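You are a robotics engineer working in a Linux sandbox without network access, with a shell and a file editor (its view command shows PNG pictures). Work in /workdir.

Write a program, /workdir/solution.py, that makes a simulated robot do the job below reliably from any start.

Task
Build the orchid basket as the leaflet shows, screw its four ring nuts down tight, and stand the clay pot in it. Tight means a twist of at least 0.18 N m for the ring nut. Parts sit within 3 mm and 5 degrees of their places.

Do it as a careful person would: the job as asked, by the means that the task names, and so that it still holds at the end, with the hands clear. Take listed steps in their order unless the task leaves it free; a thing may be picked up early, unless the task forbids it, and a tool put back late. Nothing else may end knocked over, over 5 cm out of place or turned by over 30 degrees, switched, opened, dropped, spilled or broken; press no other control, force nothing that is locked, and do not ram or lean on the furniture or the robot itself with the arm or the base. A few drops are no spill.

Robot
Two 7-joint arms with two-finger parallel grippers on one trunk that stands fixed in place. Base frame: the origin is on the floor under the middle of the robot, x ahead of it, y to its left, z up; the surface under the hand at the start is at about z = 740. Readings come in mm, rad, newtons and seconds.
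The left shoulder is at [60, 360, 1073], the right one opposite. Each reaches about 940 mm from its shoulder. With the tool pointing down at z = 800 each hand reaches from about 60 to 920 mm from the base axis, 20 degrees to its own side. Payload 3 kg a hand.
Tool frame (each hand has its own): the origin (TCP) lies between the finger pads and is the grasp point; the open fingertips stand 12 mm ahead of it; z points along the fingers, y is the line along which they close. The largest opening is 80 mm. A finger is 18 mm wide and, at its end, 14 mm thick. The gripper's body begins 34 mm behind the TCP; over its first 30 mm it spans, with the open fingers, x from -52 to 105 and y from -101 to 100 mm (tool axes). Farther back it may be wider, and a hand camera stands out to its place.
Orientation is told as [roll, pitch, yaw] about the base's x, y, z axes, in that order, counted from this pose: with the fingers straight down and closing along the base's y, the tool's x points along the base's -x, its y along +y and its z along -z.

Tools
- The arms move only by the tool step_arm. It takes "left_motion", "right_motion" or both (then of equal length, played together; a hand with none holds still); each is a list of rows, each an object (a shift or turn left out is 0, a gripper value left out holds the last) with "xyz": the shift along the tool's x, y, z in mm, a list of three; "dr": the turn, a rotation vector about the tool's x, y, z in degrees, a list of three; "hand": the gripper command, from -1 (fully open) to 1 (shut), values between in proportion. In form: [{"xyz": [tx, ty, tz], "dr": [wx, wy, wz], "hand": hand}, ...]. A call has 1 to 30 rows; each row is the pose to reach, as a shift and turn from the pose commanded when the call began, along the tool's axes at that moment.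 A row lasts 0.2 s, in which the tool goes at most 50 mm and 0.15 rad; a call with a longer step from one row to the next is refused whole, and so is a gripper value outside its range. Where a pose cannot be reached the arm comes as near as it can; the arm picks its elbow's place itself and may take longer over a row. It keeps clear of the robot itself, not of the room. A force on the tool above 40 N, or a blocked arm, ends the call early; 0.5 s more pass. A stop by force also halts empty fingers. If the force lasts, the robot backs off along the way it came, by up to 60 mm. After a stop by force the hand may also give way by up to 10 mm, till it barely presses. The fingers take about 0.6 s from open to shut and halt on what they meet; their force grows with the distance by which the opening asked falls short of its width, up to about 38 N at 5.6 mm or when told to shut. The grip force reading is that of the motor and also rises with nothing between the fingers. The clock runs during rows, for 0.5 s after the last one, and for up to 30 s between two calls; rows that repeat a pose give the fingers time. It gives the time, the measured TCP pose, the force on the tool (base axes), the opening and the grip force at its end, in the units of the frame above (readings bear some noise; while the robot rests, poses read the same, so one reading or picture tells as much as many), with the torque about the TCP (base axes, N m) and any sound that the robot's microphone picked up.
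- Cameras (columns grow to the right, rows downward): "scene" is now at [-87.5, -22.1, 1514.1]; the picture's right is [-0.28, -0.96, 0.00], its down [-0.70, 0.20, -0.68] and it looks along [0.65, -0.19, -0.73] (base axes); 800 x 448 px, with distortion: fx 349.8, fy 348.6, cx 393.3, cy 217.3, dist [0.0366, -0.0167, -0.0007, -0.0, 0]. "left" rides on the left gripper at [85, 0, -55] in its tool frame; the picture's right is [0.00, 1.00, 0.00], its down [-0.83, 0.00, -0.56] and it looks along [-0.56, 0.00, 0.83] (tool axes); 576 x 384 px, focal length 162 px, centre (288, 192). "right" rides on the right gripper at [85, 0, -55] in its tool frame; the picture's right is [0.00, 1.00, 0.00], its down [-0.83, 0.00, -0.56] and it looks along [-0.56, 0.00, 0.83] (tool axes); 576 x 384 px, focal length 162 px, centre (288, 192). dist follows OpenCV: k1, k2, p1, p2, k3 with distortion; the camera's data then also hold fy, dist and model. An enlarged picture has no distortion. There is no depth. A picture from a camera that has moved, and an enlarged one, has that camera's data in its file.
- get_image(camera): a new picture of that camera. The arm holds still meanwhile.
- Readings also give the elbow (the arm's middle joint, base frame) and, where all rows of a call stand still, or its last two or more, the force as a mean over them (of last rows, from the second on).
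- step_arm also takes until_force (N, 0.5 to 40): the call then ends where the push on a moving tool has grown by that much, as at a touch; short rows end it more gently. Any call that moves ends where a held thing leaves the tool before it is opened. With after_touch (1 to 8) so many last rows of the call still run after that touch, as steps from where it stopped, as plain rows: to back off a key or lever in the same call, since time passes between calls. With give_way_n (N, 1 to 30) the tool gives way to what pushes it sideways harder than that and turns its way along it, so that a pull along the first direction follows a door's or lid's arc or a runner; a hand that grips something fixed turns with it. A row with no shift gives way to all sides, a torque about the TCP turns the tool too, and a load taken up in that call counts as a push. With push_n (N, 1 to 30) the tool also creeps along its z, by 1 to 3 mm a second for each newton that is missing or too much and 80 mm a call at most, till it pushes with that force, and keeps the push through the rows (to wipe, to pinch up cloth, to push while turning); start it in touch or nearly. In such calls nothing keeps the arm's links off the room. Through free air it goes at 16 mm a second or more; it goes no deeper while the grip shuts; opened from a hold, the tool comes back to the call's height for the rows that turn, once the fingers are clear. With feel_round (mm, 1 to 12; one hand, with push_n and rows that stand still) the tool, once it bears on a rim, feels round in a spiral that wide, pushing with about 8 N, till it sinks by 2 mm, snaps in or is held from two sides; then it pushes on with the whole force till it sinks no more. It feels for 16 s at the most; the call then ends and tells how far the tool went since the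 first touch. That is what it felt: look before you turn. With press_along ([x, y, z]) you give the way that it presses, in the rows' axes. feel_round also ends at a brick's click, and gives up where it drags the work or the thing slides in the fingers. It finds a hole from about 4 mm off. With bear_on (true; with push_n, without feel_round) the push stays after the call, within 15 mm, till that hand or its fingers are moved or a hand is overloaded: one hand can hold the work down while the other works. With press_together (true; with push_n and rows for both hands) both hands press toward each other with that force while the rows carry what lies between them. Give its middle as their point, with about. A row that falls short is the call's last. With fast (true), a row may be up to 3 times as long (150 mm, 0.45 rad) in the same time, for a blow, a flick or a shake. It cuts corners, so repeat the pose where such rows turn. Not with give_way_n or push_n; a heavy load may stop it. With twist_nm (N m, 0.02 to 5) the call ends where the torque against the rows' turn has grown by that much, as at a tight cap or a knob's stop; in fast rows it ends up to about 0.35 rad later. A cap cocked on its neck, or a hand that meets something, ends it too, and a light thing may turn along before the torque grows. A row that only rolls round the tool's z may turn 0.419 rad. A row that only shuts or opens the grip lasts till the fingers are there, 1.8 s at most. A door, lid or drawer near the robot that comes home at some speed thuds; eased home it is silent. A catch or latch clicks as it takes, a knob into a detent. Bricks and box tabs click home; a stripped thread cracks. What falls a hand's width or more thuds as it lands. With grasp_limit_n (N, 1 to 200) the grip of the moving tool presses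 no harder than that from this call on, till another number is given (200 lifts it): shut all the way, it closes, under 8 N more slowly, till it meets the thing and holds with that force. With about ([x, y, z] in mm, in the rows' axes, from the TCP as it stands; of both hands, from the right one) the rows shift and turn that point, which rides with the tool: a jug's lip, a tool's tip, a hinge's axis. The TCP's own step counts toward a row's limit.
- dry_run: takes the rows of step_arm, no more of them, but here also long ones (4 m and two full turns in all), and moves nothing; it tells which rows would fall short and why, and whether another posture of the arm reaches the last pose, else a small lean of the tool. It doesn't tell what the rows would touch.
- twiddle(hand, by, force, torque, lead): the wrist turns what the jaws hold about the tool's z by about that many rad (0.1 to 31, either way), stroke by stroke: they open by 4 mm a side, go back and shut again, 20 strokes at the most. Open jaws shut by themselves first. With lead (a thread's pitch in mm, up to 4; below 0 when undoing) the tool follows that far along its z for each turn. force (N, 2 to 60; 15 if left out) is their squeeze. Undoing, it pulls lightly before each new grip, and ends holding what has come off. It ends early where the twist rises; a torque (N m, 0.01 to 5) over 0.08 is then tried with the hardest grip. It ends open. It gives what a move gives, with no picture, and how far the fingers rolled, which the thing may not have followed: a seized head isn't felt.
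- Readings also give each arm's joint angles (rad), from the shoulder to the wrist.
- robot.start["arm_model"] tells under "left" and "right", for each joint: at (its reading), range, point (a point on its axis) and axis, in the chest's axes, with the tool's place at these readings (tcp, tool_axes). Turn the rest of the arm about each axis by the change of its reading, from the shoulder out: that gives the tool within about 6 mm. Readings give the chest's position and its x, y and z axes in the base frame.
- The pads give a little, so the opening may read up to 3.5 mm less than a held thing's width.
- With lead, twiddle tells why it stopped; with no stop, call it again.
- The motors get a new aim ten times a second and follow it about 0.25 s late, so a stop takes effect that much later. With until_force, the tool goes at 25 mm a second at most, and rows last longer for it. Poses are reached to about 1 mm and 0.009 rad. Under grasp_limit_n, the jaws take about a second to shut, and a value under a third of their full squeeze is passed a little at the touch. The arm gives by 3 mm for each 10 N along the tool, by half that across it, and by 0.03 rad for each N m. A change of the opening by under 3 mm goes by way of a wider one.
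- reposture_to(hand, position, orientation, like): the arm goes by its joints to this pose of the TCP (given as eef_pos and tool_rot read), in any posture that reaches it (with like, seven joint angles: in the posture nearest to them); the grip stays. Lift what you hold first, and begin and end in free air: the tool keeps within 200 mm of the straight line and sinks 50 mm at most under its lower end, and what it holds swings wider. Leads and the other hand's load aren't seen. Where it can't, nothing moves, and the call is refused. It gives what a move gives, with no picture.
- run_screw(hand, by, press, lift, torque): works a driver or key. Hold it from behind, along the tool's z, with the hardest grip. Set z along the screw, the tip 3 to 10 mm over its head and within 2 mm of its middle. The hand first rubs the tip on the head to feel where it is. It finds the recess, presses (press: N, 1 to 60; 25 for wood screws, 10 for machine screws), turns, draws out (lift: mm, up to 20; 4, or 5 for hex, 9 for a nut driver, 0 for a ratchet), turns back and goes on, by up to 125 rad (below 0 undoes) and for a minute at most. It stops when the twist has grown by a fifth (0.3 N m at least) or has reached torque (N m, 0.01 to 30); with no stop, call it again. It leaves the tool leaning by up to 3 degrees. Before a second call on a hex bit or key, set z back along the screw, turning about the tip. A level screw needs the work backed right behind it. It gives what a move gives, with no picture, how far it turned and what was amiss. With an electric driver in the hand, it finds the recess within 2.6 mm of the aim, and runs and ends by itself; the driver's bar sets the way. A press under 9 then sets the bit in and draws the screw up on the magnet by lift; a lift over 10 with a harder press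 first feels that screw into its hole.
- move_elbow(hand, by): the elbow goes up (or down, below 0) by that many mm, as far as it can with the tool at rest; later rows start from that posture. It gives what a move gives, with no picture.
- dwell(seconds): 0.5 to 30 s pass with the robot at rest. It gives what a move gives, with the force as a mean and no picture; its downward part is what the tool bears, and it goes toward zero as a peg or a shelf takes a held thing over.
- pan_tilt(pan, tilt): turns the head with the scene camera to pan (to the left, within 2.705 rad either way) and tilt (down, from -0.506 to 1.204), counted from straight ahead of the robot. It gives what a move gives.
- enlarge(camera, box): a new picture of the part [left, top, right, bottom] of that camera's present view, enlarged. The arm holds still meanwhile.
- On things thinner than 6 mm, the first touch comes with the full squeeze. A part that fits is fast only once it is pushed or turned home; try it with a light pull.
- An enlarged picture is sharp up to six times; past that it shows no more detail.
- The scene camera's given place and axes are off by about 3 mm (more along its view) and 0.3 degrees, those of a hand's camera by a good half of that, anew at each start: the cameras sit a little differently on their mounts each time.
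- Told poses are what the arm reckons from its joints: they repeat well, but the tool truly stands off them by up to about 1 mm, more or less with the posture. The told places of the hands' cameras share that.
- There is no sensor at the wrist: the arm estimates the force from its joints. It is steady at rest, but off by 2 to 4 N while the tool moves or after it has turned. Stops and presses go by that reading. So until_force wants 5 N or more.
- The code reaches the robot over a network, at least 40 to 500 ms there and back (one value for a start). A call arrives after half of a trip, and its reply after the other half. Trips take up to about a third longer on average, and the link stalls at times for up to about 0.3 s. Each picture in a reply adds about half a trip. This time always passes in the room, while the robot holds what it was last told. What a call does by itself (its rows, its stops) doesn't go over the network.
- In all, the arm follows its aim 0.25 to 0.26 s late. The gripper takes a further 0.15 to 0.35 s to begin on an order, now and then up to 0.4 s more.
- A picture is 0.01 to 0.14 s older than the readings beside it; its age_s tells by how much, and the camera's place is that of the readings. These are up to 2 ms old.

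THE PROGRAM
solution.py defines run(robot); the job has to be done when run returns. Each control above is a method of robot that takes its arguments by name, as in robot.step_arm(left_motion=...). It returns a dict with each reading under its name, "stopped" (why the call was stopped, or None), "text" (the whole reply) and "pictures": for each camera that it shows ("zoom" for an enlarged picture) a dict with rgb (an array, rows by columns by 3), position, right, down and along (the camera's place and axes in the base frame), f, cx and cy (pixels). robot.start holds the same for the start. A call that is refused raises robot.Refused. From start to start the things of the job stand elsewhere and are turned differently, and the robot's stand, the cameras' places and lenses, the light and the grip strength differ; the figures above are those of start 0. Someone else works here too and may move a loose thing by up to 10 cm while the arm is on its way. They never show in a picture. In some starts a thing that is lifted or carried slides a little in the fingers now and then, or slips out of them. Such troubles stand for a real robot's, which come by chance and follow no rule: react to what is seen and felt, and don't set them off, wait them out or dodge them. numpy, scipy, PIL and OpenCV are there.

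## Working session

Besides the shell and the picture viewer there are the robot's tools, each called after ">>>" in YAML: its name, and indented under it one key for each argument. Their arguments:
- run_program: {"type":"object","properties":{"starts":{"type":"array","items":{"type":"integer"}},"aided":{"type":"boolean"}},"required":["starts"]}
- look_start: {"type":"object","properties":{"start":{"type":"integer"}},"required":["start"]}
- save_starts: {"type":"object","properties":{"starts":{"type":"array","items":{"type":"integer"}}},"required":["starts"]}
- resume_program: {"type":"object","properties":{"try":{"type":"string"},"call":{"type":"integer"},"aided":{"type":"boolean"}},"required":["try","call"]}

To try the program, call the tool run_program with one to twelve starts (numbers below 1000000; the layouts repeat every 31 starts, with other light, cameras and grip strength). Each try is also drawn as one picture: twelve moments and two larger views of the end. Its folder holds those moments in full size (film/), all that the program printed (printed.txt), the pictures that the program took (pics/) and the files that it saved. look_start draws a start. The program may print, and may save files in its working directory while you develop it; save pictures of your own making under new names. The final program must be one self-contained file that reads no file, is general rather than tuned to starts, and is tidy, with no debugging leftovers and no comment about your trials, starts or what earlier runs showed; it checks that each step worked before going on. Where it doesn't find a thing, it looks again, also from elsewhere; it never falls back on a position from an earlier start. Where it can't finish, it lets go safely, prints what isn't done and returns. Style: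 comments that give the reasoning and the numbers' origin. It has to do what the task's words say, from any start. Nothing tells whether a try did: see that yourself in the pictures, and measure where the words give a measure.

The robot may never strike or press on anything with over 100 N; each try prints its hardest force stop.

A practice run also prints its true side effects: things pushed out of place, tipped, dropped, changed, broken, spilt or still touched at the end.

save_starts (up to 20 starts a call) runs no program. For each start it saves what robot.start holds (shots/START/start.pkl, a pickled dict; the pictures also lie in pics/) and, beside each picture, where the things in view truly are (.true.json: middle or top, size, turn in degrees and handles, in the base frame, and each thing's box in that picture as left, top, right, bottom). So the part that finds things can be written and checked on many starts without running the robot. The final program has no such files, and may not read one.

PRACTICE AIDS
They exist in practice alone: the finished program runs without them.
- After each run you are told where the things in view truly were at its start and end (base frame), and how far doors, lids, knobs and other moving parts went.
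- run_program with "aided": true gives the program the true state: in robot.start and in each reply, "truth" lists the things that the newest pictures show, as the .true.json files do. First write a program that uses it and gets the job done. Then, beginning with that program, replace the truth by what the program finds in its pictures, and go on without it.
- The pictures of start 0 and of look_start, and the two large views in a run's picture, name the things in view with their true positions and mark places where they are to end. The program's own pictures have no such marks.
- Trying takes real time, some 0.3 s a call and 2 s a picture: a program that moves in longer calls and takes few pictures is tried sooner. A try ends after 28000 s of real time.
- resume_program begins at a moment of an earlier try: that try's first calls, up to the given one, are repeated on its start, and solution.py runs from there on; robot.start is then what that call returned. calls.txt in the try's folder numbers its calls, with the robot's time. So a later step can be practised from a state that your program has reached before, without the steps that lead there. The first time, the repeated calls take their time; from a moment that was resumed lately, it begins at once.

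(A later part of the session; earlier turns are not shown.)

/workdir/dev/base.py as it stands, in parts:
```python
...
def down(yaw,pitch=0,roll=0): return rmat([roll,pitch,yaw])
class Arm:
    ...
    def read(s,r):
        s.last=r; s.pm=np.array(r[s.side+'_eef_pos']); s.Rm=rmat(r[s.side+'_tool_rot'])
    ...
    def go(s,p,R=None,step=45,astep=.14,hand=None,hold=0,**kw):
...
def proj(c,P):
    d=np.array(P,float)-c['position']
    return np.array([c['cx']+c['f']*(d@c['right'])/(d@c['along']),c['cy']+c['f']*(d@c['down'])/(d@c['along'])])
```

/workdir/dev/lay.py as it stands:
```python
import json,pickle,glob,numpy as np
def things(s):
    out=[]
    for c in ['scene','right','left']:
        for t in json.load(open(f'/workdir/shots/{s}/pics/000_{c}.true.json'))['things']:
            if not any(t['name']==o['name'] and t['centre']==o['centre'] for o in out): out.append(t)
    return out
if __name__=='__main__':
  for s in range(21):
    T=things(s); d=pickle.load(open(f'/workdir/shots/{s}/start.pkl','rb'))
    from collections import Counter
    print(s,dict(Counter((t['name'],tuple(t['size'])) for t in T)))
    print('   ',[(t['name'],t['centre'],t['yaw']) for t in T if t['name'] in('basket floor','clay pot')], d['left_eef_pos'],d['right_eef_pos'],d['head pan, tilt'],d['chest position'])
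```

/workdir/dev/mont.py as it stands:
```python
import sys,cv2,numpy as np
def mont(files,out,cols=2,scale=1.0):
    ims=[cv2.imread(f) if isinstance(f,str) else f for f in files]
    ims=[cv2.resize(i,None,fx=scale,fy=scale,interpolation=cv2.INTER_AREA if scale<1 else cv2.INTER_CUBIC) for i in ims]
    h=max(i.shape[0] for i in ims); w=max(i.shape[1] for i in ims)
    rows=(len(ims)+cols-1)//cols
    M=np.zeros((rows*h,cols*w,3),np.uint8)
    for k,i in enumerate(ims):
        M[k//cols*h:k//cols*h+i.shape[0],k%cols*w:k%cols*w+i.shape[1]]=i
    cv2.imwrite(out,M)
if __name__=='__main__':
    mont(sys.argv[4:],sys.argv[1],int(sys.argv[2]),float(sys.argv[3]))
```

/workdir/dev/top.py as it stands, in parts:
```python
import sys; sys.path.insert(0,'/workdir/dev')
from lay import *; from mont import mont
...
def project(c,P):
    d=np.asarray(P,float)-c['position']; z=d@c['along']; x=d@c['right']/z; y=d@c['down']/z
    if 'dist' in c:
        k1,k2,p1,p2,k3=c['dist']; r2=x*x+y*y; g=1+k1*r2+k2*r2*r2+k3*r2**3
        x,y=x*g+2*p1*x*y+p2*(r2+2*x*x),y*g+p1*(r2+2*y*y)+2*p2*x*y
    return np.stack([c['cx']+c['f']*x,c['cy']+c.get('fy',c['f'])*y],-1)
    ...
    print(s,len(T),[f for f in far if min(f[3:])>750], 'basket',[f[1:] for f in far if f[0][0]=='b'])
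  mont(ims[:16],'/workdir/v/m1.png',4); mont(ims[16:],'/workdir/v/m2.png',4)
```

>>> run_program:
  starts: [30]
  aided: true

```text
start 30: the program ran to its end; ended at 23 s after 16 calls; force stops 0; side effects: none; picture: runs/005_start30/film.png
truly, at the start (base frame, mm): basket floor middle [635.0, -85.0, 792.0], turned -99.0 degrees; dark slat middle [463.0, 235.0, 748.0], turned -93.0 degrees; dark slat middle [564.0, 121.0, 748.0], turned -74.0 degrees; pale slat middle [518.0, -235.0, 748.0], turned 91.0 degrees; pale slat middle [531.0, -442.0, 748.0], turned -5.0 degrees; dark slat middle [631.0, 154.0, 748.0], turned -87.0 degrees; dark slat middle [676.0, 108.0, 748.0], turned -95.0 degrees; pale slat middle [578.0, -272.0, 748.0], turned -107.0 degrees; pale slat middle [665.0, -359.0, 748.0], turned -93.0 degrees; dark slat middle [719.0, 108.0, 748.0], turned -92.0 degrees; dark slat middle [761.0, 27.0, 748.0], turned -95.0 degrees; clay pot middle [765.0, -335.0, 785.0], turned 90.0 degrees; ring nut middle [508.0, -31.0, 761.0], turned 0.0 degrees; ring nut middle [646.0, -211.0, 761.0], turned 122.0 degrees; ring nut middle [778.0, -208.0, 761.0], turned -125.0 degrees; ring nut middle [410.0, -84.0, 761.0], turned -4.0 degrees
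truly, at the end (base frame, mm): basket floor middle [635.0, -85.0, 792.0], turned -99.0 degrees; dark slat middle [463.0, 235.0, 748.0], turned -93.0 degrees; dark slat middle [564.0, 121.0, 748.0], turned -74.0 degrees; pale slat middle [518.0, -235.0, 748.0], turned 91.0 degrees; pale slat middle [531.0, -442.0, 748.0], turned -5.0 degrees; dark slat middle [631.0, 154.0, 748.0], turned -87.0 degrees; dark slat middle [676.0, 108.0, 748.0], turned -95.0 degrees; pale slat middle [578.0, -272.0, 748.0], turned -107.0 degrees; pale slat middle [665.0, -359.0, 748.0], turned -93.0 degrees; dark slat middle [719.0, 108.0, 748.0], turned -92.0 degrees; dark slat middle [761.0, 27.0, 748.0], turned -95.0 degrees; clay pot middle [765.0, -335.0, 785.0], turned 90.0 degrees; ring nut middle [508.0, -31.0, 761.0], turned 0.0 degrees; ring nut middle [646.0, -211.0, 761.0], turned 122.0 degrees; ring nut middle [778.0, -208.0, 761.0], turned -125.0 degrees; ring nut middle [410.0, -84.0, 761.0], turned -4.0 degrees
 {'name': 'ring nut', 'centre': [410.0, -84.0, 761.0], 'size': [33.0, 20.0, 42.0], 'yaw': -4.0, 'tilt': 0, 'foot_top_z': [740.0, 782.0]}], 'pictures': {}}
{'stopped': None, 'text': 'every row is in reach', 'every row is in reach': '', 'truth': [{'name': 'basket floor', 'centre': [635.0, -85.0, 792.0], 'size': [160.0, 150.0, 105.0], 'yaw': -99.0, 'tilt': 0, 'foot_top_z': [740.0, 845.0]}, {'name': 'dark slat', 'centre': [463.0, 235.0, 748.0], 'size': [160.0, 18.0, 16.0], 'yaw': -93.0, 'tilt': 0, 'foot_top_z': [740.0, 756.0]}, {'name': 'dark slat', 'centre': [564.0, 121.0, 748.0], 'size': [160.0, 18.0, 16.0], 'yaw': -74.0, 'tilt': 0, 'foot_top_z': [740.0, 756.0]}, {'name': 'pale slat', 'centre': [518.0, -235.0, 748.0], 'size': [160.0, 18.0, 16.0], 'yaw': 91.0, 'tilt':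 0, 'foot_top_z': [740.0, 756.0]}, {'name': 'pale slat', 'centre': [531.0, -442.0, 748.0], 'size': [160.0, 18.0, 16.0], 'yaw': -5.0, 'tilt': 0, 'foot_top_z': [740.0, 756.0]}, {'name': 'dark slat', 'centre': [631.0, 154.0, 748.0], 'size': [160.0, 18.0, 16.0], 'yaw': -87.0, 'tilt': 0, 'foot_top_z': [740.0, 756.0]}, {'name': 'dark slat', 'centre': [676.0, 108.0, 748.0], 'size': [160.0, 18.0, 16.0], 'yaw': -95.0, 'tilt': 0, 'foot_top_z': [740.0, 756.0]}, {'name': 'pale slat', 'centre': [578.0, -272.0, 748.0], 'size': [160.0, 18.0, 16.0], 'yaw': -107.0, 'tilt': 0, 'foot_top_z': [740.0, 756.0]}, {'name': 'pale slat', 'centre': [665.0, -359.0, 748.0], 'size': [160.0, 18.0, 16.0], 'yaw': -93.0, 'tilt': 0, 'foot_top_z': [740.0, 756.0]}, {'name': 'dark slat', 'centre': [719.0, 108.0, 748.0], 'size': [160.0, 18.0, 16.0], 'yaw': -92.0, 'tilt': 0, 'foot_top_z': [740.0, 756.0]}, {'name': 'dark slat', 'centre': [761.0, 27.0, 748.0], 'size': [160.0, 18.0, 16.0], 'yaw': -95.0, 'tilt': 0, 'foot_top_z': [740.0, 756.0]}, {'name': 'clay pot', 'centre': [765.0, -335.0, 785.0], 'size': [100.0, 98.0, 90.0], 'yaw': 90.0, 'tilt': 0, 'foot_top_z': [740.0, 830.0]}, {'name': 'ring nut', 'centre': [508.0, -31.0, 761.0], 'size': [33.0, 20.0, 42.0], 'yaw': 0.0, 'tilt': 0, 'foot_top_z': [740.0, 782.0]}, {'name': 'ring nut', 'centre': [646.0, -211.0, 761.0], 'size': [33.0, 20.0, 42.0], 'yaw': 122.0, 'tilt': 0, 'foot_top_z': [740.0, 782.0]}, {'name': 'ring nut', 'centre': [778.0, -208.0, 761.0], 'size': [33.0, 20.0, 42.0], 'yaw': -125.0, 'tilt': 0, 'foot_top_z': [740.0, 782.0]}, {'name': 'ring nut', 'centre': [410.0, -84.0, 761.0], 'size': [33.0, 20.0, 42.0], 'yaw': -4.0, 'tilt': 0, 'foot_top_z': [740.0, 782.0]}], 'pictures': {}}
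```

```bash
cd /workdir; ls runs; ls runs/*_start30
```

```text
004_start0
005_start30
calls.txt
film
film.png
hand_-1.6_0.45.pkl
hand_0.0_-1.pkl
hand_1.6_-1.pkl
hand_1.6_0.45.pkl
pics
printed.txt
solution.py
```

```bash
cd /workdir; cut -c1-330 runs/005_start30/printed.txt | head -6; cat > dev/hv.py <<'E'
import sys; sys.path.insert(0,'/workdir/dev')
from top import *
ims=[]
for f,ax in (('hand_0.0_-1.pkl',0),('hand_1.6_-1.pkl',1),('hand_1.6_0.45.pkl',1),('hand_-1.6_0.45.pkl',1)):
    z,p,R=pickle.load(open('/workdir/runs/005_start30/'+f,'rb'))
    s=0.5
    A,B=np.meshgrid(np.arange(-150,150,s),np.arange(-230,30,s))
    P=p+A[...,None]*R[:,ax]+B[...,None]*R[:,2]
    u=project(z,P).astype(np.float32)
    im=cv2.remap(z['rgb'][...,::-1],u[...,0],u[...,1],cv2.INTER_CUBIC)
    ov=im.copy()
    for a in range(-140,150,20):
        cv2.line(ov,(int((a+150)/s),0),(int((a+150)/s),520),(0,0,255),1); cv2.putText(im,str(a),(int((a+150)/s)-12,515),0,.35,(255,0,0))
    for b in range(-220,30,20):
        cv2.line(ov,(0,int((b+230)/s)),(600,int((b+230)/s)),(0,0,255),1); cv2.putText(im,str(b),(0,int((b+230)/s)),0,.35,(255,0,0))
    ims.append(cv2.addWeighted(im,.75,ov,.25,0))
    print(R.T@(z['position']-p))
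mont(ims,'/workdir/v/m1.png',2,1.2)
E
python3 dev/hv.py
```

```text
None [ 560.7  249.8 1080.4] [0.005, -0.977, -1.573]
None [ 560.1 -149.7  960.3] [0.0, 0.0, 0.0] 80.1 [0.182, 0.131, 0.218, 2.217, -0.04, 0.798, 0.426]
None [ 559.8 -149.6  960.2] [0.0, 0.002, 1.569] 80.1 [0.084, 0.134, 0.319, 2.215, -0.061, 0.801, -1.127]
None [ 559.9 -149.6  960.3] [0.0, 0.002, 1.569] 21.8 [0.084, 0.134, 0.319, 2.215, -0.061, 0.801, -1.127]
None [ 559.7 -150.2  959.9] [0.0, -0.002, -1.572] 21.8 [0.29, 0.127, 0.108, 2.218, -0.023, 0.798, 1.988]
{'stopped': None, 'text': 'right hand would fall short: row 2 (row 2: the arm is stretched; short by 87.0 mm and 0.332 rad; no clear posture reaches the last pose from here)', 'right hand would fall short': 'row 2 (row 2: the arm is stretched; short by 87.0 mm and 0.332 rad; no clear posture reaches the last pose from here)', 't
[-4.000e-01  4.922e+02 -8.080e+01]
[-4.92037479e+02  1.84152702e-01 -8.19842383e+01]
[-4.92037699e+02  2.84152541e-01 -8.17842383e+01]
[ 4.92637220e+02  2.06829408e-01 -8.21854382e+01]
```

View /workdir/v/m1.png

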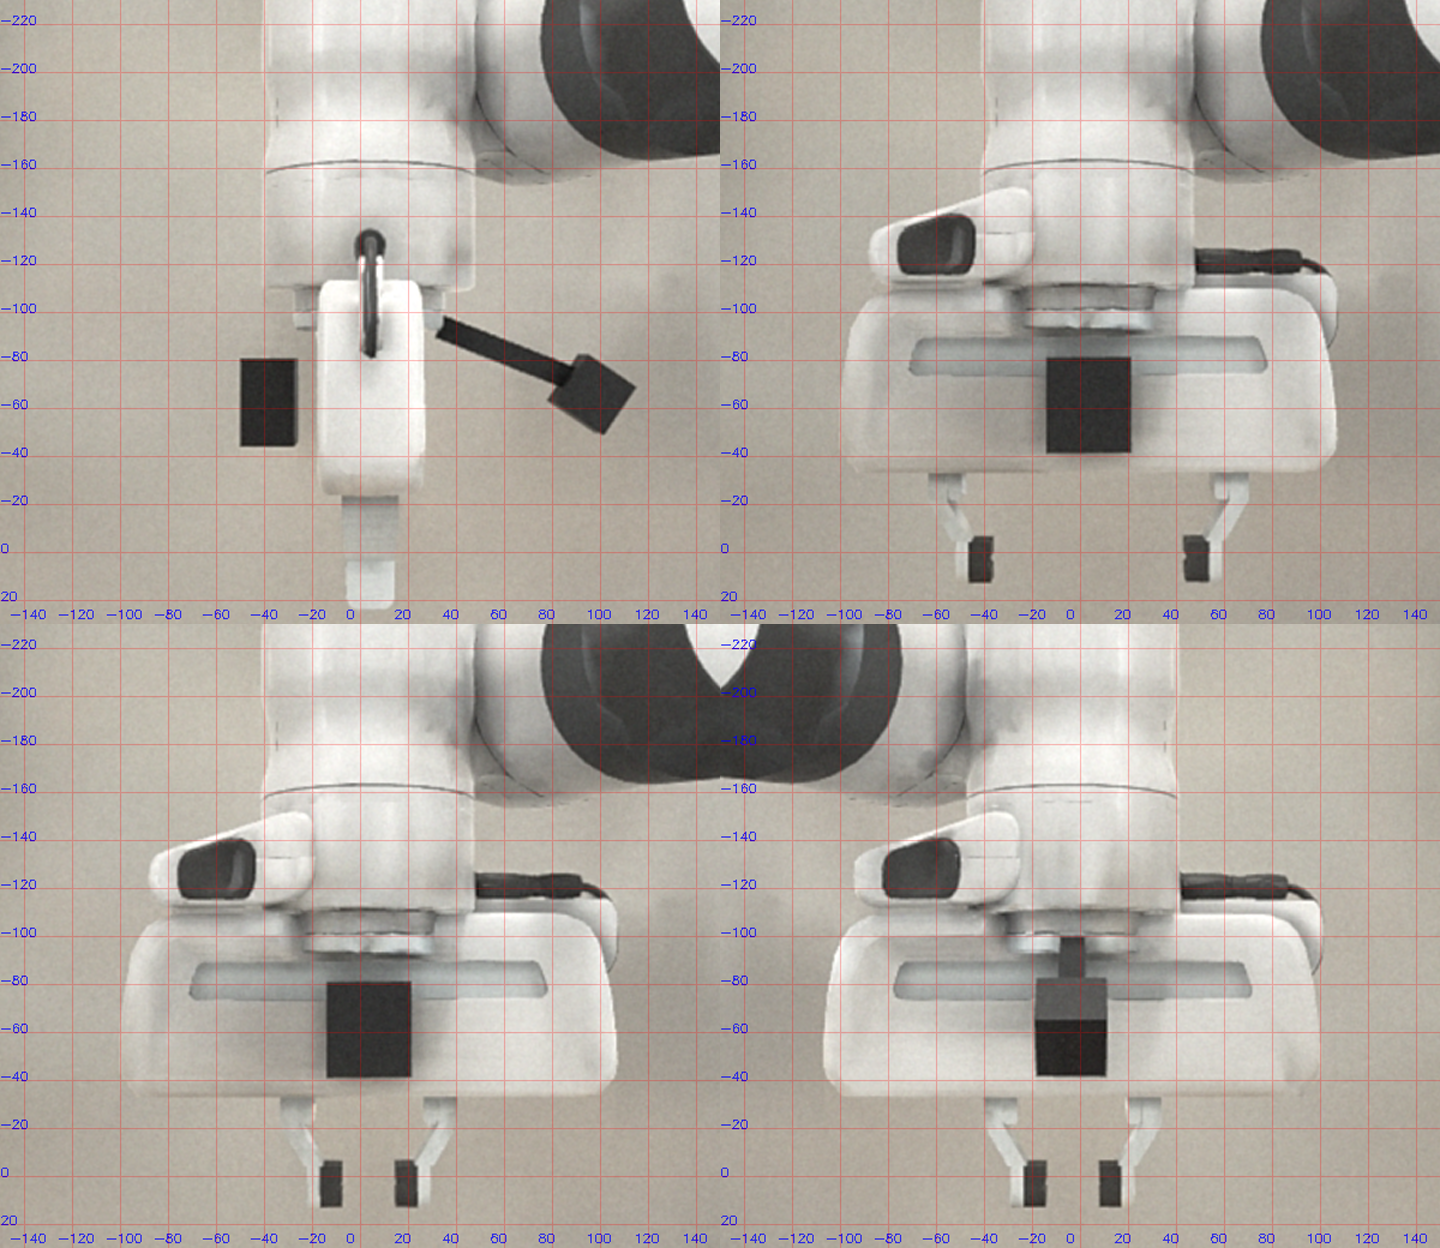

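```bash
cd /workdir; cat >> dev/base.py <<'E'
LOG=[]
def log(*a):
    with open('log.txt','a') as f: print(*a,file=f)
def st(A,r,tag=''):
    s=A.side
    log(tag,'t',r.get('clock'),'stop',r['stopped'],'p',r[s+'_eef_pos'],'rot',r[s+'_tool_rot'],'F',r[s+'_ft_force'],'T',r[s+'_ft_torque'],'open',r[s+'_opening'],r[s+'_grasp_force'],'q',r[s+'_joint angles'],{k:v for k,v in r.items() if not k.startswith(('left_','right_','chest','head','truth','pictures','text','clock','stopped'))})
CAMP=np.array([85,0,-55.]); CAMR=np.array([[0,1,0],[-.829,0,-.559],[-.559,0,.829]])
def cam(A):
    M=CAMR@A.Rm.T
    return dict(position=A.pm+A.Rm@CAMP,right=M[0],down=M[1],along=M[2],f=162.,cx=288.,cy=192.)
def zoom(A,pts,name,margin=4,minw=96):
    c=cam(A); u=np.array([proj(c,p) for p in pts]); lo=u.min(0)-margin; hi=u.max(0)+margin
    w=min(576,max(hi[0]-lo[0],(hi[1]-lo[1])*1.5,minw)); h=w/1.5; m=(lo+hi)/2
    l=int(np.clip(m[0]-w/2,0,576-w)); t=int(np.clip(m[1]-h/2,0,384-h))
    r=A.robot.enlarge(camera=A.side,box=[l,t,int(l+w),int(t+h)])
    pickle.dump(dict(pic=r['pictures']['zoom'],p=A.pm,R=A.Rm,truth=r.get('truth')),open(name+'.pkl','wb'))
    return r
def hcmd(w): return 1-w/40
def rods(b,z=845):
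    a=math.radians(b['yaw']); e=np.array([math.cos(a),math.sin(a),0]); f=np.array([-e[1],e[0],0]); c=np.array([*b['centre'][:2],z])
    return [c+66*(i*e+j*f) for i,j in((1,1),(1,-1),(-1,-1),(-1,1))]
def find(r,name,near=None):
    T=[t for t in r['truth'] if t['name']==name]
    return min(T,key=lambda t:np.hypot(*(np.array(t['centre'][:2])-near))) if near is not None else T[0]
def ang(a): return (a+math.pi)%(2*math.pi)-math.pi
def psi(a,mid=1.2): return mid+ang(2*(a-mid))/2
E
cat > dev/e3.py <<'E'
def run(robot):
    A=Arm(robot,'right'); L=Arm(robot,'left')
    L.go([450,520,1100])
    b=find(robot.start,'basket floor'); c=np.array([*b['centre'][:2],0]); Z=np.array([0,0,1.])
    for k,(yaw,h) in enumerate(((0,940),(1.57,940),(3.14,940),(-1.2,900))):
        R=down(yaw,0.3)
        r=A.go(c+Z*h+down(yaw)[:,0]*-70,R); st(A,r)
        zoom(A,rods(b)+rods(b,740),f'b{k}',10)
        for j in (k,(k+1)%4): zoom(A,[rods(b)[j]],f'b{k}_{j}')
    pot=np.array([765,-335,830.])
    A.go([700,-335,960],down(0,0.2)); zoom(A,[pot+d for d in ([55,55,0],[-55,-55,0],[-50,0,-90])],'pot0')
    A.go([620,-335,900],down(0,0)); zoom(A,[pot+d for d in ([55,55,0],[-55,-55,0],[-50,0,-90])],'pot1')
    A.go([600,-200,950]); A.go([440,-31,830],down(0,0)); zoom(A,[[508,-31,761]],'nut0')
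    A.go([508,-90,830],down(1.57,0)); zoom(A,[[508,-31,761]],'nut1')
    A.go([508,-90,900])
    rod=min(rods(b),key=lambda p:np.hypot(p[0]-60,p[1]+360)); d=c-rod
    yaw=psi(math.atan2(d[1],d[0])+math.pi/2)
    r=A.go(rod+Z*40,down(yaw),hand=hcmd(30)); st(A,r)
    r=A.go(rod-Z*25,until_force=8); st(A,r,'down')
    r=A.go(A.p,hand=1); st(A,r,'grip')
    r=A.go(A.p+Z*70,step=15); st(A,r,'lift')
    r=robot.get_image(camera='right'); log(find(r,'basket floor')); st(A,robot.dwell(seconds=1),'dwell')
    robot.get_image(camera='scene')
    turn=math.radians(9); Rz=Rot.from_rotvec(Z*turn).as_matrix()
    goal=np.array([380,70,0])+Rz@(rod-c)*[1,1,0]+Z*A.p[2]
    r=A.go(goal,Rz@A.R,step=25); st(A,r,'carried')
    r=robot.get_image(camera='right'); log(find(r,'basket floor'))
    r=A.go(A.p-Z*72,until_force=8); st(A,r,'set')
    r=A.go(A.p,hand=hcmd(30)); st(A,r,'open')
    r=A.go(A.p+Z*80)
    r=robot.get_image(camera='right'); log(find(r,'basket floor'))
E
cat dev/base.py dev/e3.py > solution.py
```

```text
(no output)
```

>>> run_program:
  starts: [30]
  aided: true

```text
start 30: the program ran to its end; ended at 58 s after 40 calls; force stops 0; side effects: none; picture: runs/006_start30/film.png
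truly, at the start (base frame, mm): basket floor middle [635.0, -85.0, 792.0], turned -99.0 degrees; dark slat middle [463.0, 235.0, 748.0], turned -93.0 degrees; dark slat middle [564.0, 121.0, 748.0], turned -74.0 degrees; pale slat middle [518.0, -235.0, 748.0], turned 91.0 degrees; pale slat middle [531.0, -442.0, 748.0], turned -5.0 degrees; dark slat middle [631.0, 154.0, 748.0], turned -87.0 degrees; dark slat middle [676.0, 108.0, 748.0], turned -95.0 degrees; pale slat middle [578.0, -272.0, 748.0], turned -107.0 degrees; pale slat middle [665.0, -359.0, 748.0], turned -93.0 degrees; dark slat middle [719.0, 108.0, 748.0], turned -92.0 degrees; dark slat middle [761.0, 27.0, 748.0], turned -95.0 degrees; clay pot middle [765.0, -335.0, 785.0], turned 90.0 degrees; ring nut middle [508.0, -31.0, 761.0], turned 0.0 degrees; ring nut middle [646.0, -211.0, 761.0], turned 122.0 degrees; ring nut middle [778.0, -208.0, 761.0], turned -125.0 degrees; ring nut middle [410.0, -84.0, 761.0], turned -4.0 degrees
truly, at the end (base frame, mm): basket floor middle [380.0, 70.0, 792.0], turned -90.0 degrees; dark slat middle [463.0, 235.0, 748.0], turned -93.0 degrees; dark slat middle [564.0, 121.0, 748.0], turned -74.0 degrees; pale slat middle [518.0, -235.0, 748.0], turned 91.0 degrees; pale slat middle [531.0, -442.0, 748.0], turned -5.0 degrees; dark slat middle [631.0, 154.0, 748.0], turned -87.0 degrees; dark slat middle [676.0, 108.0, 748.0], turned -95.0 degrees; pale slat middle [578.0, -272.0, 748.0], turned -107.0 degrees; pale slat middle [665.0, -359.0, 748.0], turned -93.0 degrees; dark slat middle [719.0, 108.0, 748.0], turned -92.0 degrees; dark slat middle [761.0, 27.0, 748.0], turned -95.0 degrees; clay pot middle [765.0, -335.0, 785.0], turned 90.0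 degrees; ring nut middle [508.0, -31.0, 761.0], turned 0.0 degrees; ring nut middle [646.0, -211.0, 761.0], turned 122.0 degrees; ring nut middle [778.0, -208.0, 761.0], turned -125.0 degrees; ring nut middle [410.0, -84.0, 761.0], turned -4.0 degrees
```

```bash
cd /workdir; cd $(ls -d runs/* | tail -1); pwd; cat log.txt; python3 /workdir/dev/mont.py /workdir/v/m1.png 3 0.9 $(ls pics/*zoom.png | sed -n '1,6p;13,16p')  $(ls pics/*right.png | sed -n '2,3p')
```

```text
/workdir/runs/006_start30
 t 4.8 stop None p [704.7, -85.0, 939.5] rot [0.0, 0.3, -0.002] F [-0.6, 0.3, 1.2] T [0.02, -0.06, 0.22] open 80.1 0.2 q [0.258, 0.82, 0.18, 1.145, -0.016, 1.463, 0.407] {"right joints allow a turn about the tool's z of": [1.745, -4.363]}
 t 9.2 stop None p [634.7, -15.5, 940.0] rot [-0.001, 0.3, 1.571] F [-0.6, 3.1, 0.3] T [-0.36, -0.04, 0.14] open 80.1 0.1 q [0.33, 0.634, 0.349, 1.508, -0.471, 1.255, -0.737] {"right joints allow a turn about the tool's z of": [2.967, -3.142]}
 t 13.8 stop None p [565.0, -85.1, 939.5] rot [0.0, 0.302, -3.142] F [-0.8, 3.6, -1.5] T [-0.62, -0.14, -0.05] open 80.1 0.2 q [-0.08, 0.216, 0.578, 2.278, -0.579, 0.475, -2.178] {"right joints allow a turn about the tool's z of": [4.363, -1.745]}
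 t 18.6 stop stopped in row 10 (right hand): the arm was blocked (forearm on something outside); the commanded pose is now the measured one p [621.1, -109.9, 917.1] rot [0.007, 0.3, -1.946] F [-1.2, 2.1, -2.9] T [-0.27, -0.31, 0.01] open 80.1 0.1 q [-0.646, 0.642, 1.049, 2.103, -0.604, 0.564, -3.59] {"right joints allow a turn about the tool's z of": [6.283, -0.349], 'the right forearm leant on something, up to 60 N': '', 'hardest press of base, trunk or arm so far': '34 N', 'stops so far': 1}
 t 38.2 stop None p [559.6, -139.2, 885.0] rot [0.005, -0.002, 2.201] F [-1.4, 3.6, -0.7] T [-0.56, -0.15, 0.05] open 30.3 0.1 q [-0.208, 0.344, 0.618, 2.224, -0.319, 0.663, -1.562] {"right joints allow a turn about the tool's z of": [3.84, -2.443], 'hardest press of base, trunk or arm so far': '47 N', 'stops so far': 5}
down t 41.6 stop None p [559.2, -139.7, 819.4] rot [0.003, -0.002, 2.195] F [0.5, -1.2, 0.1] T [0.17, 0.0, -0.03] open 30.3 0.0 q [-0.126, 0.492, 0.51, 2.21, -0.459, 0.546, -1.463] {"right joints allow a turn about the tool's z of": [4.538, -2.618], 'hardest press of base, trunk or arm so far': '47 N', 'stops so far': 5}
grip t 43.0 stop None p [559.2, -139.8, 819.6] rot [0.001, -0.002, 2.195] F [-0.1, -0.9, 1.1] T [0.23, -0.09, -0.03] open 5.4 32.1 q [-0.126, 0.49, 0.51, 2.211, -0.459, 0.543, -1.463] {"right joints allow a turn about the tool's z of": [4.538, -2.618], 'hardest press of base, trunk or arm so far': '47 N', 'stops so far': 5}
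lift t 44.8 stop None p [559.4, -140.4, 889.7] rot [0.005, -0.002, 2.197] F [0.0, -1.6, -1.8] T [0.14, 0.02, 0.02] open 5.4 31.6 q [-0.213, 0.33, 0.623, 2.227, -0.309, 0.672, -1.567] {"right joints allow a turn about the tool's z of": [3.84, -2.443], 'hardest press of base, trunk or arm so far': '47 N', 'stops so far': 5}
{'name': 'basket floor', 'centre': [635.0, -86.0, 861.0], 'size': [160.0, 150.0, 105.0], 'yaw': -99.0, 'tilt': 1, 'foot_top_z': [807.0, 915.0]}
dwell t 47.0 stop None p [559.4, -140.4, 889.6] rot [0.005, -0.002, 2.197] F [-0.1, -1.3, -2.5] T [0.12, 0.06, -0.02] open 5.4 32.1 q [-0.213, 0.332, 0.621, 2.225, -0.309, 0.672, -1.567] {'hardest press of base, trunk or arm so far': '47 N', 'stops so far': 5}
carried t 50.6 stop None p [313.8, 3.5, 890.7] rot [0.002, -0.002, 2.357] F [0.4, -2.1, -2.3] T [0.16, 0.11, -0.06] open 5.4 32.2 q [0.019, 0.04, 0.934, 2.585, -0.061, 0.534, -1.351] {"right joints allow a turn about the tool's z of": [3.316, -2.967], 'hardest press of base, trunk or arm so far': '47 N', 'stops so far': 5}
{'name': 'basket floor', 'centre': [379.0, 69.0, 862.0], 'size': [160.0, 150.0, 105.0], 'yaw': -90.0, 'tilt': 1, 'foot_top_z': [809.0, 916.0]}
set t 55.2 stop stopped in row 2 (right hand): the force on the tool changed by as much as was asked; the commanded pose now lies on the row's line, as far along as the tool got p [314.0, 4.1, 820.0] rot [-0.002, -0.002, 2.356] F [-0.6, 0.6, -1.7] T [-0.19, 0.14, 0.17] open 5.4 31.8 q [0.157, 0.318, 0.71, 2.553, -0.552, 0.396, -0.998] {"right joints allow a turn about the tool's z of": [4.189, -2.967], 'hardest press of base, trunk or arm so far': '47 N', 'stops so far': 5}
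open t 56.5 stop None p [314.1, 4.1, 820.1] rot [-0.002, -0.002, 2.356] F [-0.3, 0.6, 0.0] T [-0.16, 0.1, 0.13] open 30.4 0.0 q [0.157, 0.318, 0.71, 2.553, -0.552, 0.396, -0.998] {"right joints allow a turn about the tool's z of": [4.189, -2.967], 'hardest press of base, trunk or arm so far': '47 N', 'stops so far': 5}
{'name': 'basket floor', 'centre': [380.0, 70.0, 792.0], 'size': [160.0, 150.0, 105.0], 'yaw': -90.0, 'tilt': 0, 'foot_top_z': [740.0, 845.0]}
```

View /workdir/v/m1.png

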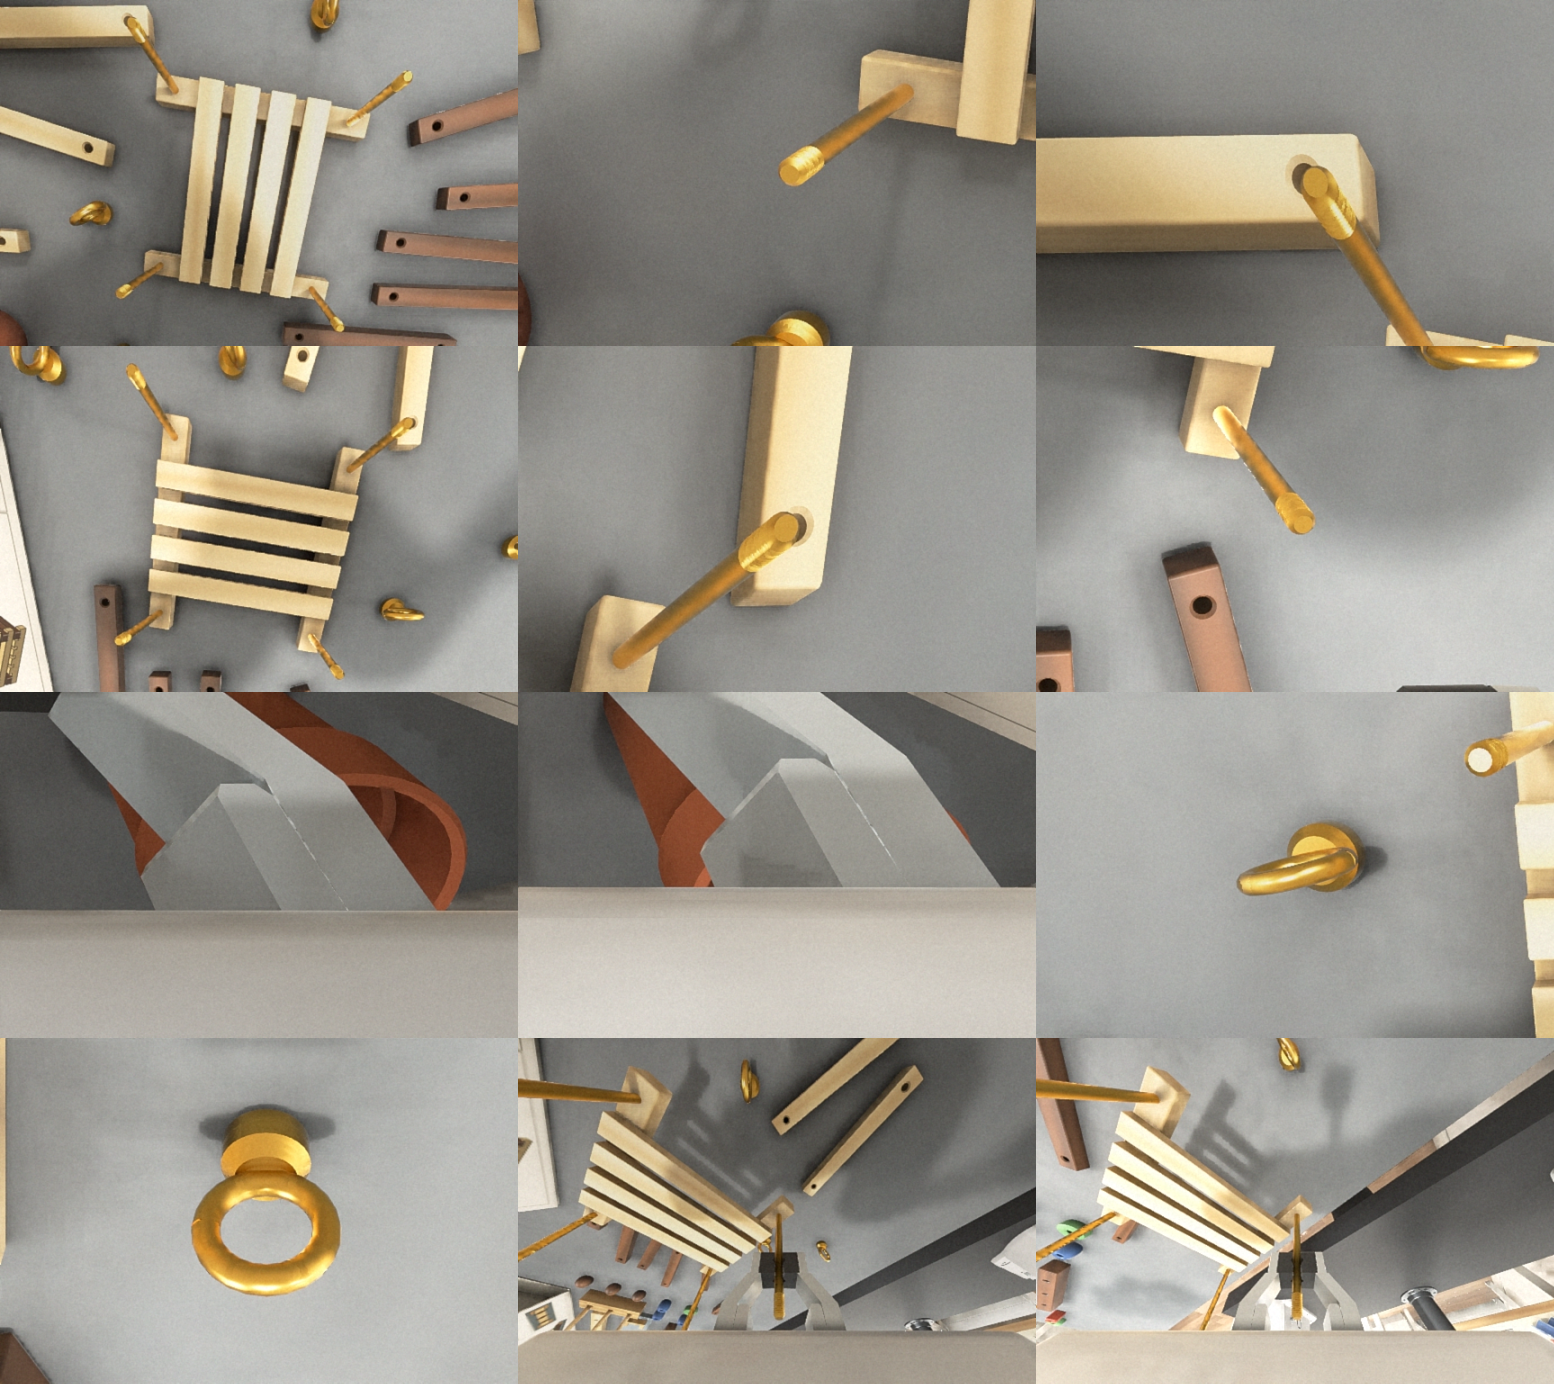

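```bash
cd /workdir; cat > dev/e4.py <<'E'
def run(robot):
    A=Arm(robot,'right'); L=Arm(robot,'left'); D=[]
    def rec(a,r,tag):
        a.read(r); s=a.side
        D.append((s,tag,a.pm,a.Rm,np.array(r[s+'_joint angles']),r[s+'_elbow'],r['clock']))
        log(s,tag,r['clock'],r['stopped'],r[s+'_eef_pos'],r[s+'_tool_rot'],r[s+'_joint angles'],r[s+'_elbow'])
    rec(A,robot.start,'start'); rec(L,robot.start,'start')
    rec(L,L.go([400,560,1100]),'go')
    for p,R in (([600,-100,950],down(0)),([600,-100,950],down(1.5)),([600,-100,950],down(3.0)),([400,150,950],down(3.0)),([400,150,880],down(1.5)),([400,150,880],down(0)),([400,150,880],down(-1.0)),([700,-300,900],down(0)),([700,-300,900],down(0,-.4)),([450,-400,900],down(1.5)),([400,-100,900],down(1.5,.3)),([600,-100,950],down(0))):
        rec(A,A.go(p,R),'go')
    rec(A,robot.move_elbow(hand='right',by=100),'elbow'); log(A.last['text'][:300])
    rec(A,A.go([600,-100,900]),'go')
    rec(A,robot.reposture_to(hand='right',position=[600,-100,900],orientation=[0,0,0],like=[.7,.4,-.3,2,0,.8,.5]),'rep'); log(A.last['text'][:300])
    rec(A,A.go([600,-100,950]),'go')
    rec(A,A.go([500,0,950]),'go')
    rec(A,A.go([400,-400,1050],down(0)),'go')
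    for p,R in (([600,200,950],down(0)),([800,150,900],down(-1.5)),([400,0,900],down(-3)),([400,0,900],down(0))):
        rec(L,L.go(p,R),'go')
    pickle.dump(D,open('q.pkl','wb'))
E
cat dev/base.py dev/e4.py > solution.py
```

```text
(no output)
```

>>> run_program:
  starts: [30]

```text
start 30: the program ran to its end; ended at 61 s after 23 calls; force stops 0; side effects: none; picture: runs/007_start30/film.png
truly, at the start (base frame, mm): basket floor middle [635.0, -85.0, 792.0], turned -99.0 degrees; dark slat middle [463.0, 235.0, 748.0], turned -93.0 degrees; dark slat middle [564.0, 121.0, 748.0], turned -74.0 degrees; pale slat middle [518.0, -235.0, 748.0], turned 91.0 degrees; pale slat middle [531.0, -442.0, 748.0], turned -5.0 degrees; dark slat middle [631.0, 154.0, 748.0], turned -87.0 degrees; dark slat middle [676.0, 108.0, 748.0], turned -95.0 degrees; pale slat middle [578.0, -272.0, 748.0], turned -107.0 degrees; pale slat middle [665.0, -359.0, 748.0], turned -93.0 degrees; dark slat middle [719.0, 108.0, 748.0], turned -92.0 degrees; dark slat middle [761.0, 27.0, 748.0], turned -95.0 degrees; clay pot middle [765.0, -335.0, 785.0], turned 90.0 degrees; ring nut middle [508.0, -31.0, 761.0], turned 0.0 degrees; ring nut middle [646.0, -211.0, 761.0], turned 122.0 degrees; ring nut middle [778.0, -208.0, 761.0], turned -125.0 degrees; ring nut middle [410.0, -84.0, 761.0], turned -4.0 degrees
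truly, at the end (base frame, mm): basket floor middle [635.0, -85.0, 792.0], turned -99.0 degrees; dark slat middle [463.0, 235.0, 748.0], turned -93.0 degrees; dark slat middle [564.0, 121.0, 748.0], turned -74.0 degrees; pale slat middle [518.0, -235.0, 748.0], turned 91.0 degrees; pale slat middle [531.0, -442.0, 748.0], turned -5.0 degrees; dark slat middle [631.0, 154.0, 748.0], turned -87.0 degrees; dark slat middle [676.0, 108.0, 748.0], turned -95.0 degrees; pale slat middle [578.0, -272.0, 748.0], turned -107.0 degrees; pale slat middle [665.0, -359.0, 748.0], turned -93.0 degrees; dark slat middle [719.0, 108.0, 748.0], turned -92.0 degrees; dark slat middle [761.0, 27.0, 748.0], turned -95.0 degrees; clay pot middle [765.0, -335.0, 785.0], turned 90.0 degrees; ring nut middle [508.0, -31.0, 761.0], turned 0.0 degrees; ring nut middle [646.0, -211.0, 761.0], turned 122.0 degrees; ring nut middle [778.0, -208.0, 761.0], turned -125.0 degrees; ring nut middle [410.0, -84.0, 761.0], turned -4.0 degrees
```

```bash
cd /workdir; cd $(ls -d runs/* | tail -1); pwd; cat log.txt
```

```text
/workdir/runs/007_start30
right start 0.0 None [481.7, -249.2, 1076.8] [0.0, 0.0, 0.0] [0.127, -0.344, 0.122, 2.419, 0.047, 1.063, 0.22] [29.9, -353.9, 1397.9]
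left start 0.0 None [618.6, 273.0, 1093.5] [0.0, 0.0, 0.001] [0.091, 0.037, 0.065, 1.965, -0.002, 1.14, 0.157] [152.9, 346.0, 1386.0]
left go 2.5 None [399.7, 559.8, 1100.0] [-0.004, -0.004, 0.0] [-0.199, -0.52, -0.3, 2.491, -0.157, 1.155, -0.396] [-32.0, 366.0, 1385.8]
right go 4.5 None [600.0, -100.0, 949.6] [-0.003, 0.002, 0.0] [0.23, 0.304, 0.23, 2.004, -0.093, 0.846, 0.511] [221.9, -303.1, 1351.1]
right go 7.4 None [599.7, -100.0, 949.8] [-0.002, 0.004, 1.503] [0.049, 0.319, 0.421, 2.005, -0.176, 0.85, -0.934] [229.1, -318.0, 1348.9]
right go 10.4 None [599.9, -100.0, 950.1] [0.0, 0.002, 3.004] [-0.15, 0.358, 0.634, 2.002, -0.278, 0.864, -2.368] [237.9, -337.9, 1346.0]
right go 12.8 None [399.8, 149.6, 949.3] [0.002, 0.0, 2.998] [0.302, 0.435, 0.737, 1.941, -0.37, 0.906, -1.773] [223.0, -250.9, 1333.9]
right go 15.8 None [400.8, 149.5, 880.4] [-0.002, 0.002, 1.497] [0.579, 0.487, 0.421, 1.972, -0.29, 0.742, -0.326] [220.9, -215.0, 1316.9]
right go 18.7 None [400.6, 150.2, 879.6] [0.002, -0.002, -0.003] [0.826, 0.452, 0.162, 1.979, -0.11, 0.716, 1.058] [193.1, -195.9, 1322.0]
right go 21.1 None [400.5, 150.2, 879.8] [0.002, 0.002, -1.003] [0.988, 0.447, -0.005, 1.979, 0.005, 0.712, 1.983] [176.9, -184.1, 1322.1]
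right go 24.5 None [700.5, -300.6, 900.4] [0.0, 0.0, 0.009] [0.145, 0.489, -0.058, 1.848, 0.038, 0.806, 0.059] [279.0, -333.1, 1313.9]
right go 25.9 None [699.4, -299.8, 900.8] [0.0, -0.403, 0.0] [0.197, 0.405, -0.103, 2.154, -0.019, 0.183, 0.131] [258.1, -328.9, 1330.9]
right go 29.1 None [449.8, -400.3, 900.2] [-0.002, 0.0, 1.497] [-0.321, -0.138, 0.229, 2.749, 0.063, 0.527, -1.646] [100.0, -354.0, 1397.0]
right go 32.1 None [400.8, -100.9, 899.8] [-0.004, 0.297, 1.496] [-0.03, 0.061, 0.74, 2.477, -0.335, 0.86, -0.532] [142.0, -306.9, 1385.1]
right go 35.1 None [600.3, -101.3, 949.7] [-0.002, 0.0, 0.0] [-0.045, 0.335, 0.518, 2.004, -0.22, 0.855, 0.593] [232.9, -326.9, 1348.0]
right elbow 36.2 None [600.3, -101.4, 949.8] [-0.002, 0.0, 0.0] [-0.045, 0.335, 0.518, 2.005, -0.22, 0.855, 0.595] [232.9, -326.9, 1348.0]
clock: 36.2
left_eef_pos: [400.0, 559.6, 1099.7]
left_tool_rot: [0.0, 0.0, 0.002]
left_ft_force: [0.3, -0.4, 0.1]
left_ft_torque: [-0.06, 0.04, 0.06]
left_opening: 80.1
left_grasp_force: 0.2
left_joint angles: [-0.199, -0.518, -0.297, 2.489, -0.159, 1.157, -0.393]
left_elbow: [-31.0, 366.0, 1387.0]

right go 37.4 None [600.6, -100.9, 900.4] [-0.002, 0.0, 0.0] [-0.014, 0.422, 0.478, 2.023, -0.279, 0.761, 0.635] [257.1, -325.0, 1331.1]
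right rep 39.4 None [600.1, -101.1, 900.4] [0.002, 0.002, 0.0] [0.63, 0.38, -0.188, 2.032, 0.108, 0.738, 0.374] [224.8, -259.1, 1335.9]
clock: 39.4
left_eef_pos: [400.1, 559.6, 1099.7]
left_tool_rot: [0.0, 0.0, 0.002]
left_ft_force: [-0.4, -0.2, 0.4]
left_ft_torque: [-0.07, -0.1, 0.13]
left_opening: 80.1
left_grasp_force: 0.0
left_joint angles: [-0.199, -0.518, -0.297, 2.489, -0.159, 1.157, -0.393]
left_elbow: [-31.0, 366.0, 1387.0]
right go 41.4 None [600.4, -99.9, 950.1] [0.002, 0.002, 0.0] [0.635, 0.298, -0.195, 2.005, 0.079, 0.843, 0.394] [207.1, -272.0, 1351.0]
right go 43.0 None [500.1, 0.0, 949.0] [0.0, 0.0, 0.0] [0.791, 0.215, -0.108, 2.128, 0.03, 0.801, 0.667] [170.0, -261.1, 1364.0]
right go 46.4 stopped in row 10 (right hand): the arm was blocked; the commanded pose is now the measured one [421.8, -312.7, 1026.4] [0.007, 0.0, 0.005] [0.433, -0.539, -0.304, 2.702, -0.18, 0.963, 0.269] [-14.9, -422.1, 1385.0]
left go 49.3 None [600.0, 198.6, 950.4] [0.002, 0.002, 0.0] [0.159, 0.199, 0.134, 2.145, -0.038, 0.801, 0.318] [198.9, 326.0, 1366.9]
left go 52.3 None [800.2, 148.6, 901.2] [0.002, 0.0, -1.504] [0.093, 0.934, 0.302, 1.11, -0.267, 1.133, -1.112] [357.0, 307.9, 1198.0]
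left go 55.3 None [400.2, -0.7, 900.5] [0.0, 0.007, -3.002] [-0.04, 0.188, 0.84, 2.407, -0.253, 0.618, -2.005] [176.1, 303.2, 1373.0]
left go 60.5 None [399.9, -0.5, 900.5] [-0.002, -0.005, 0.0] [0.325, 0.14, 0.482, 2.414, -0.117, 0.604, 0.899] [157.9, 287.0, 1375.9]
```

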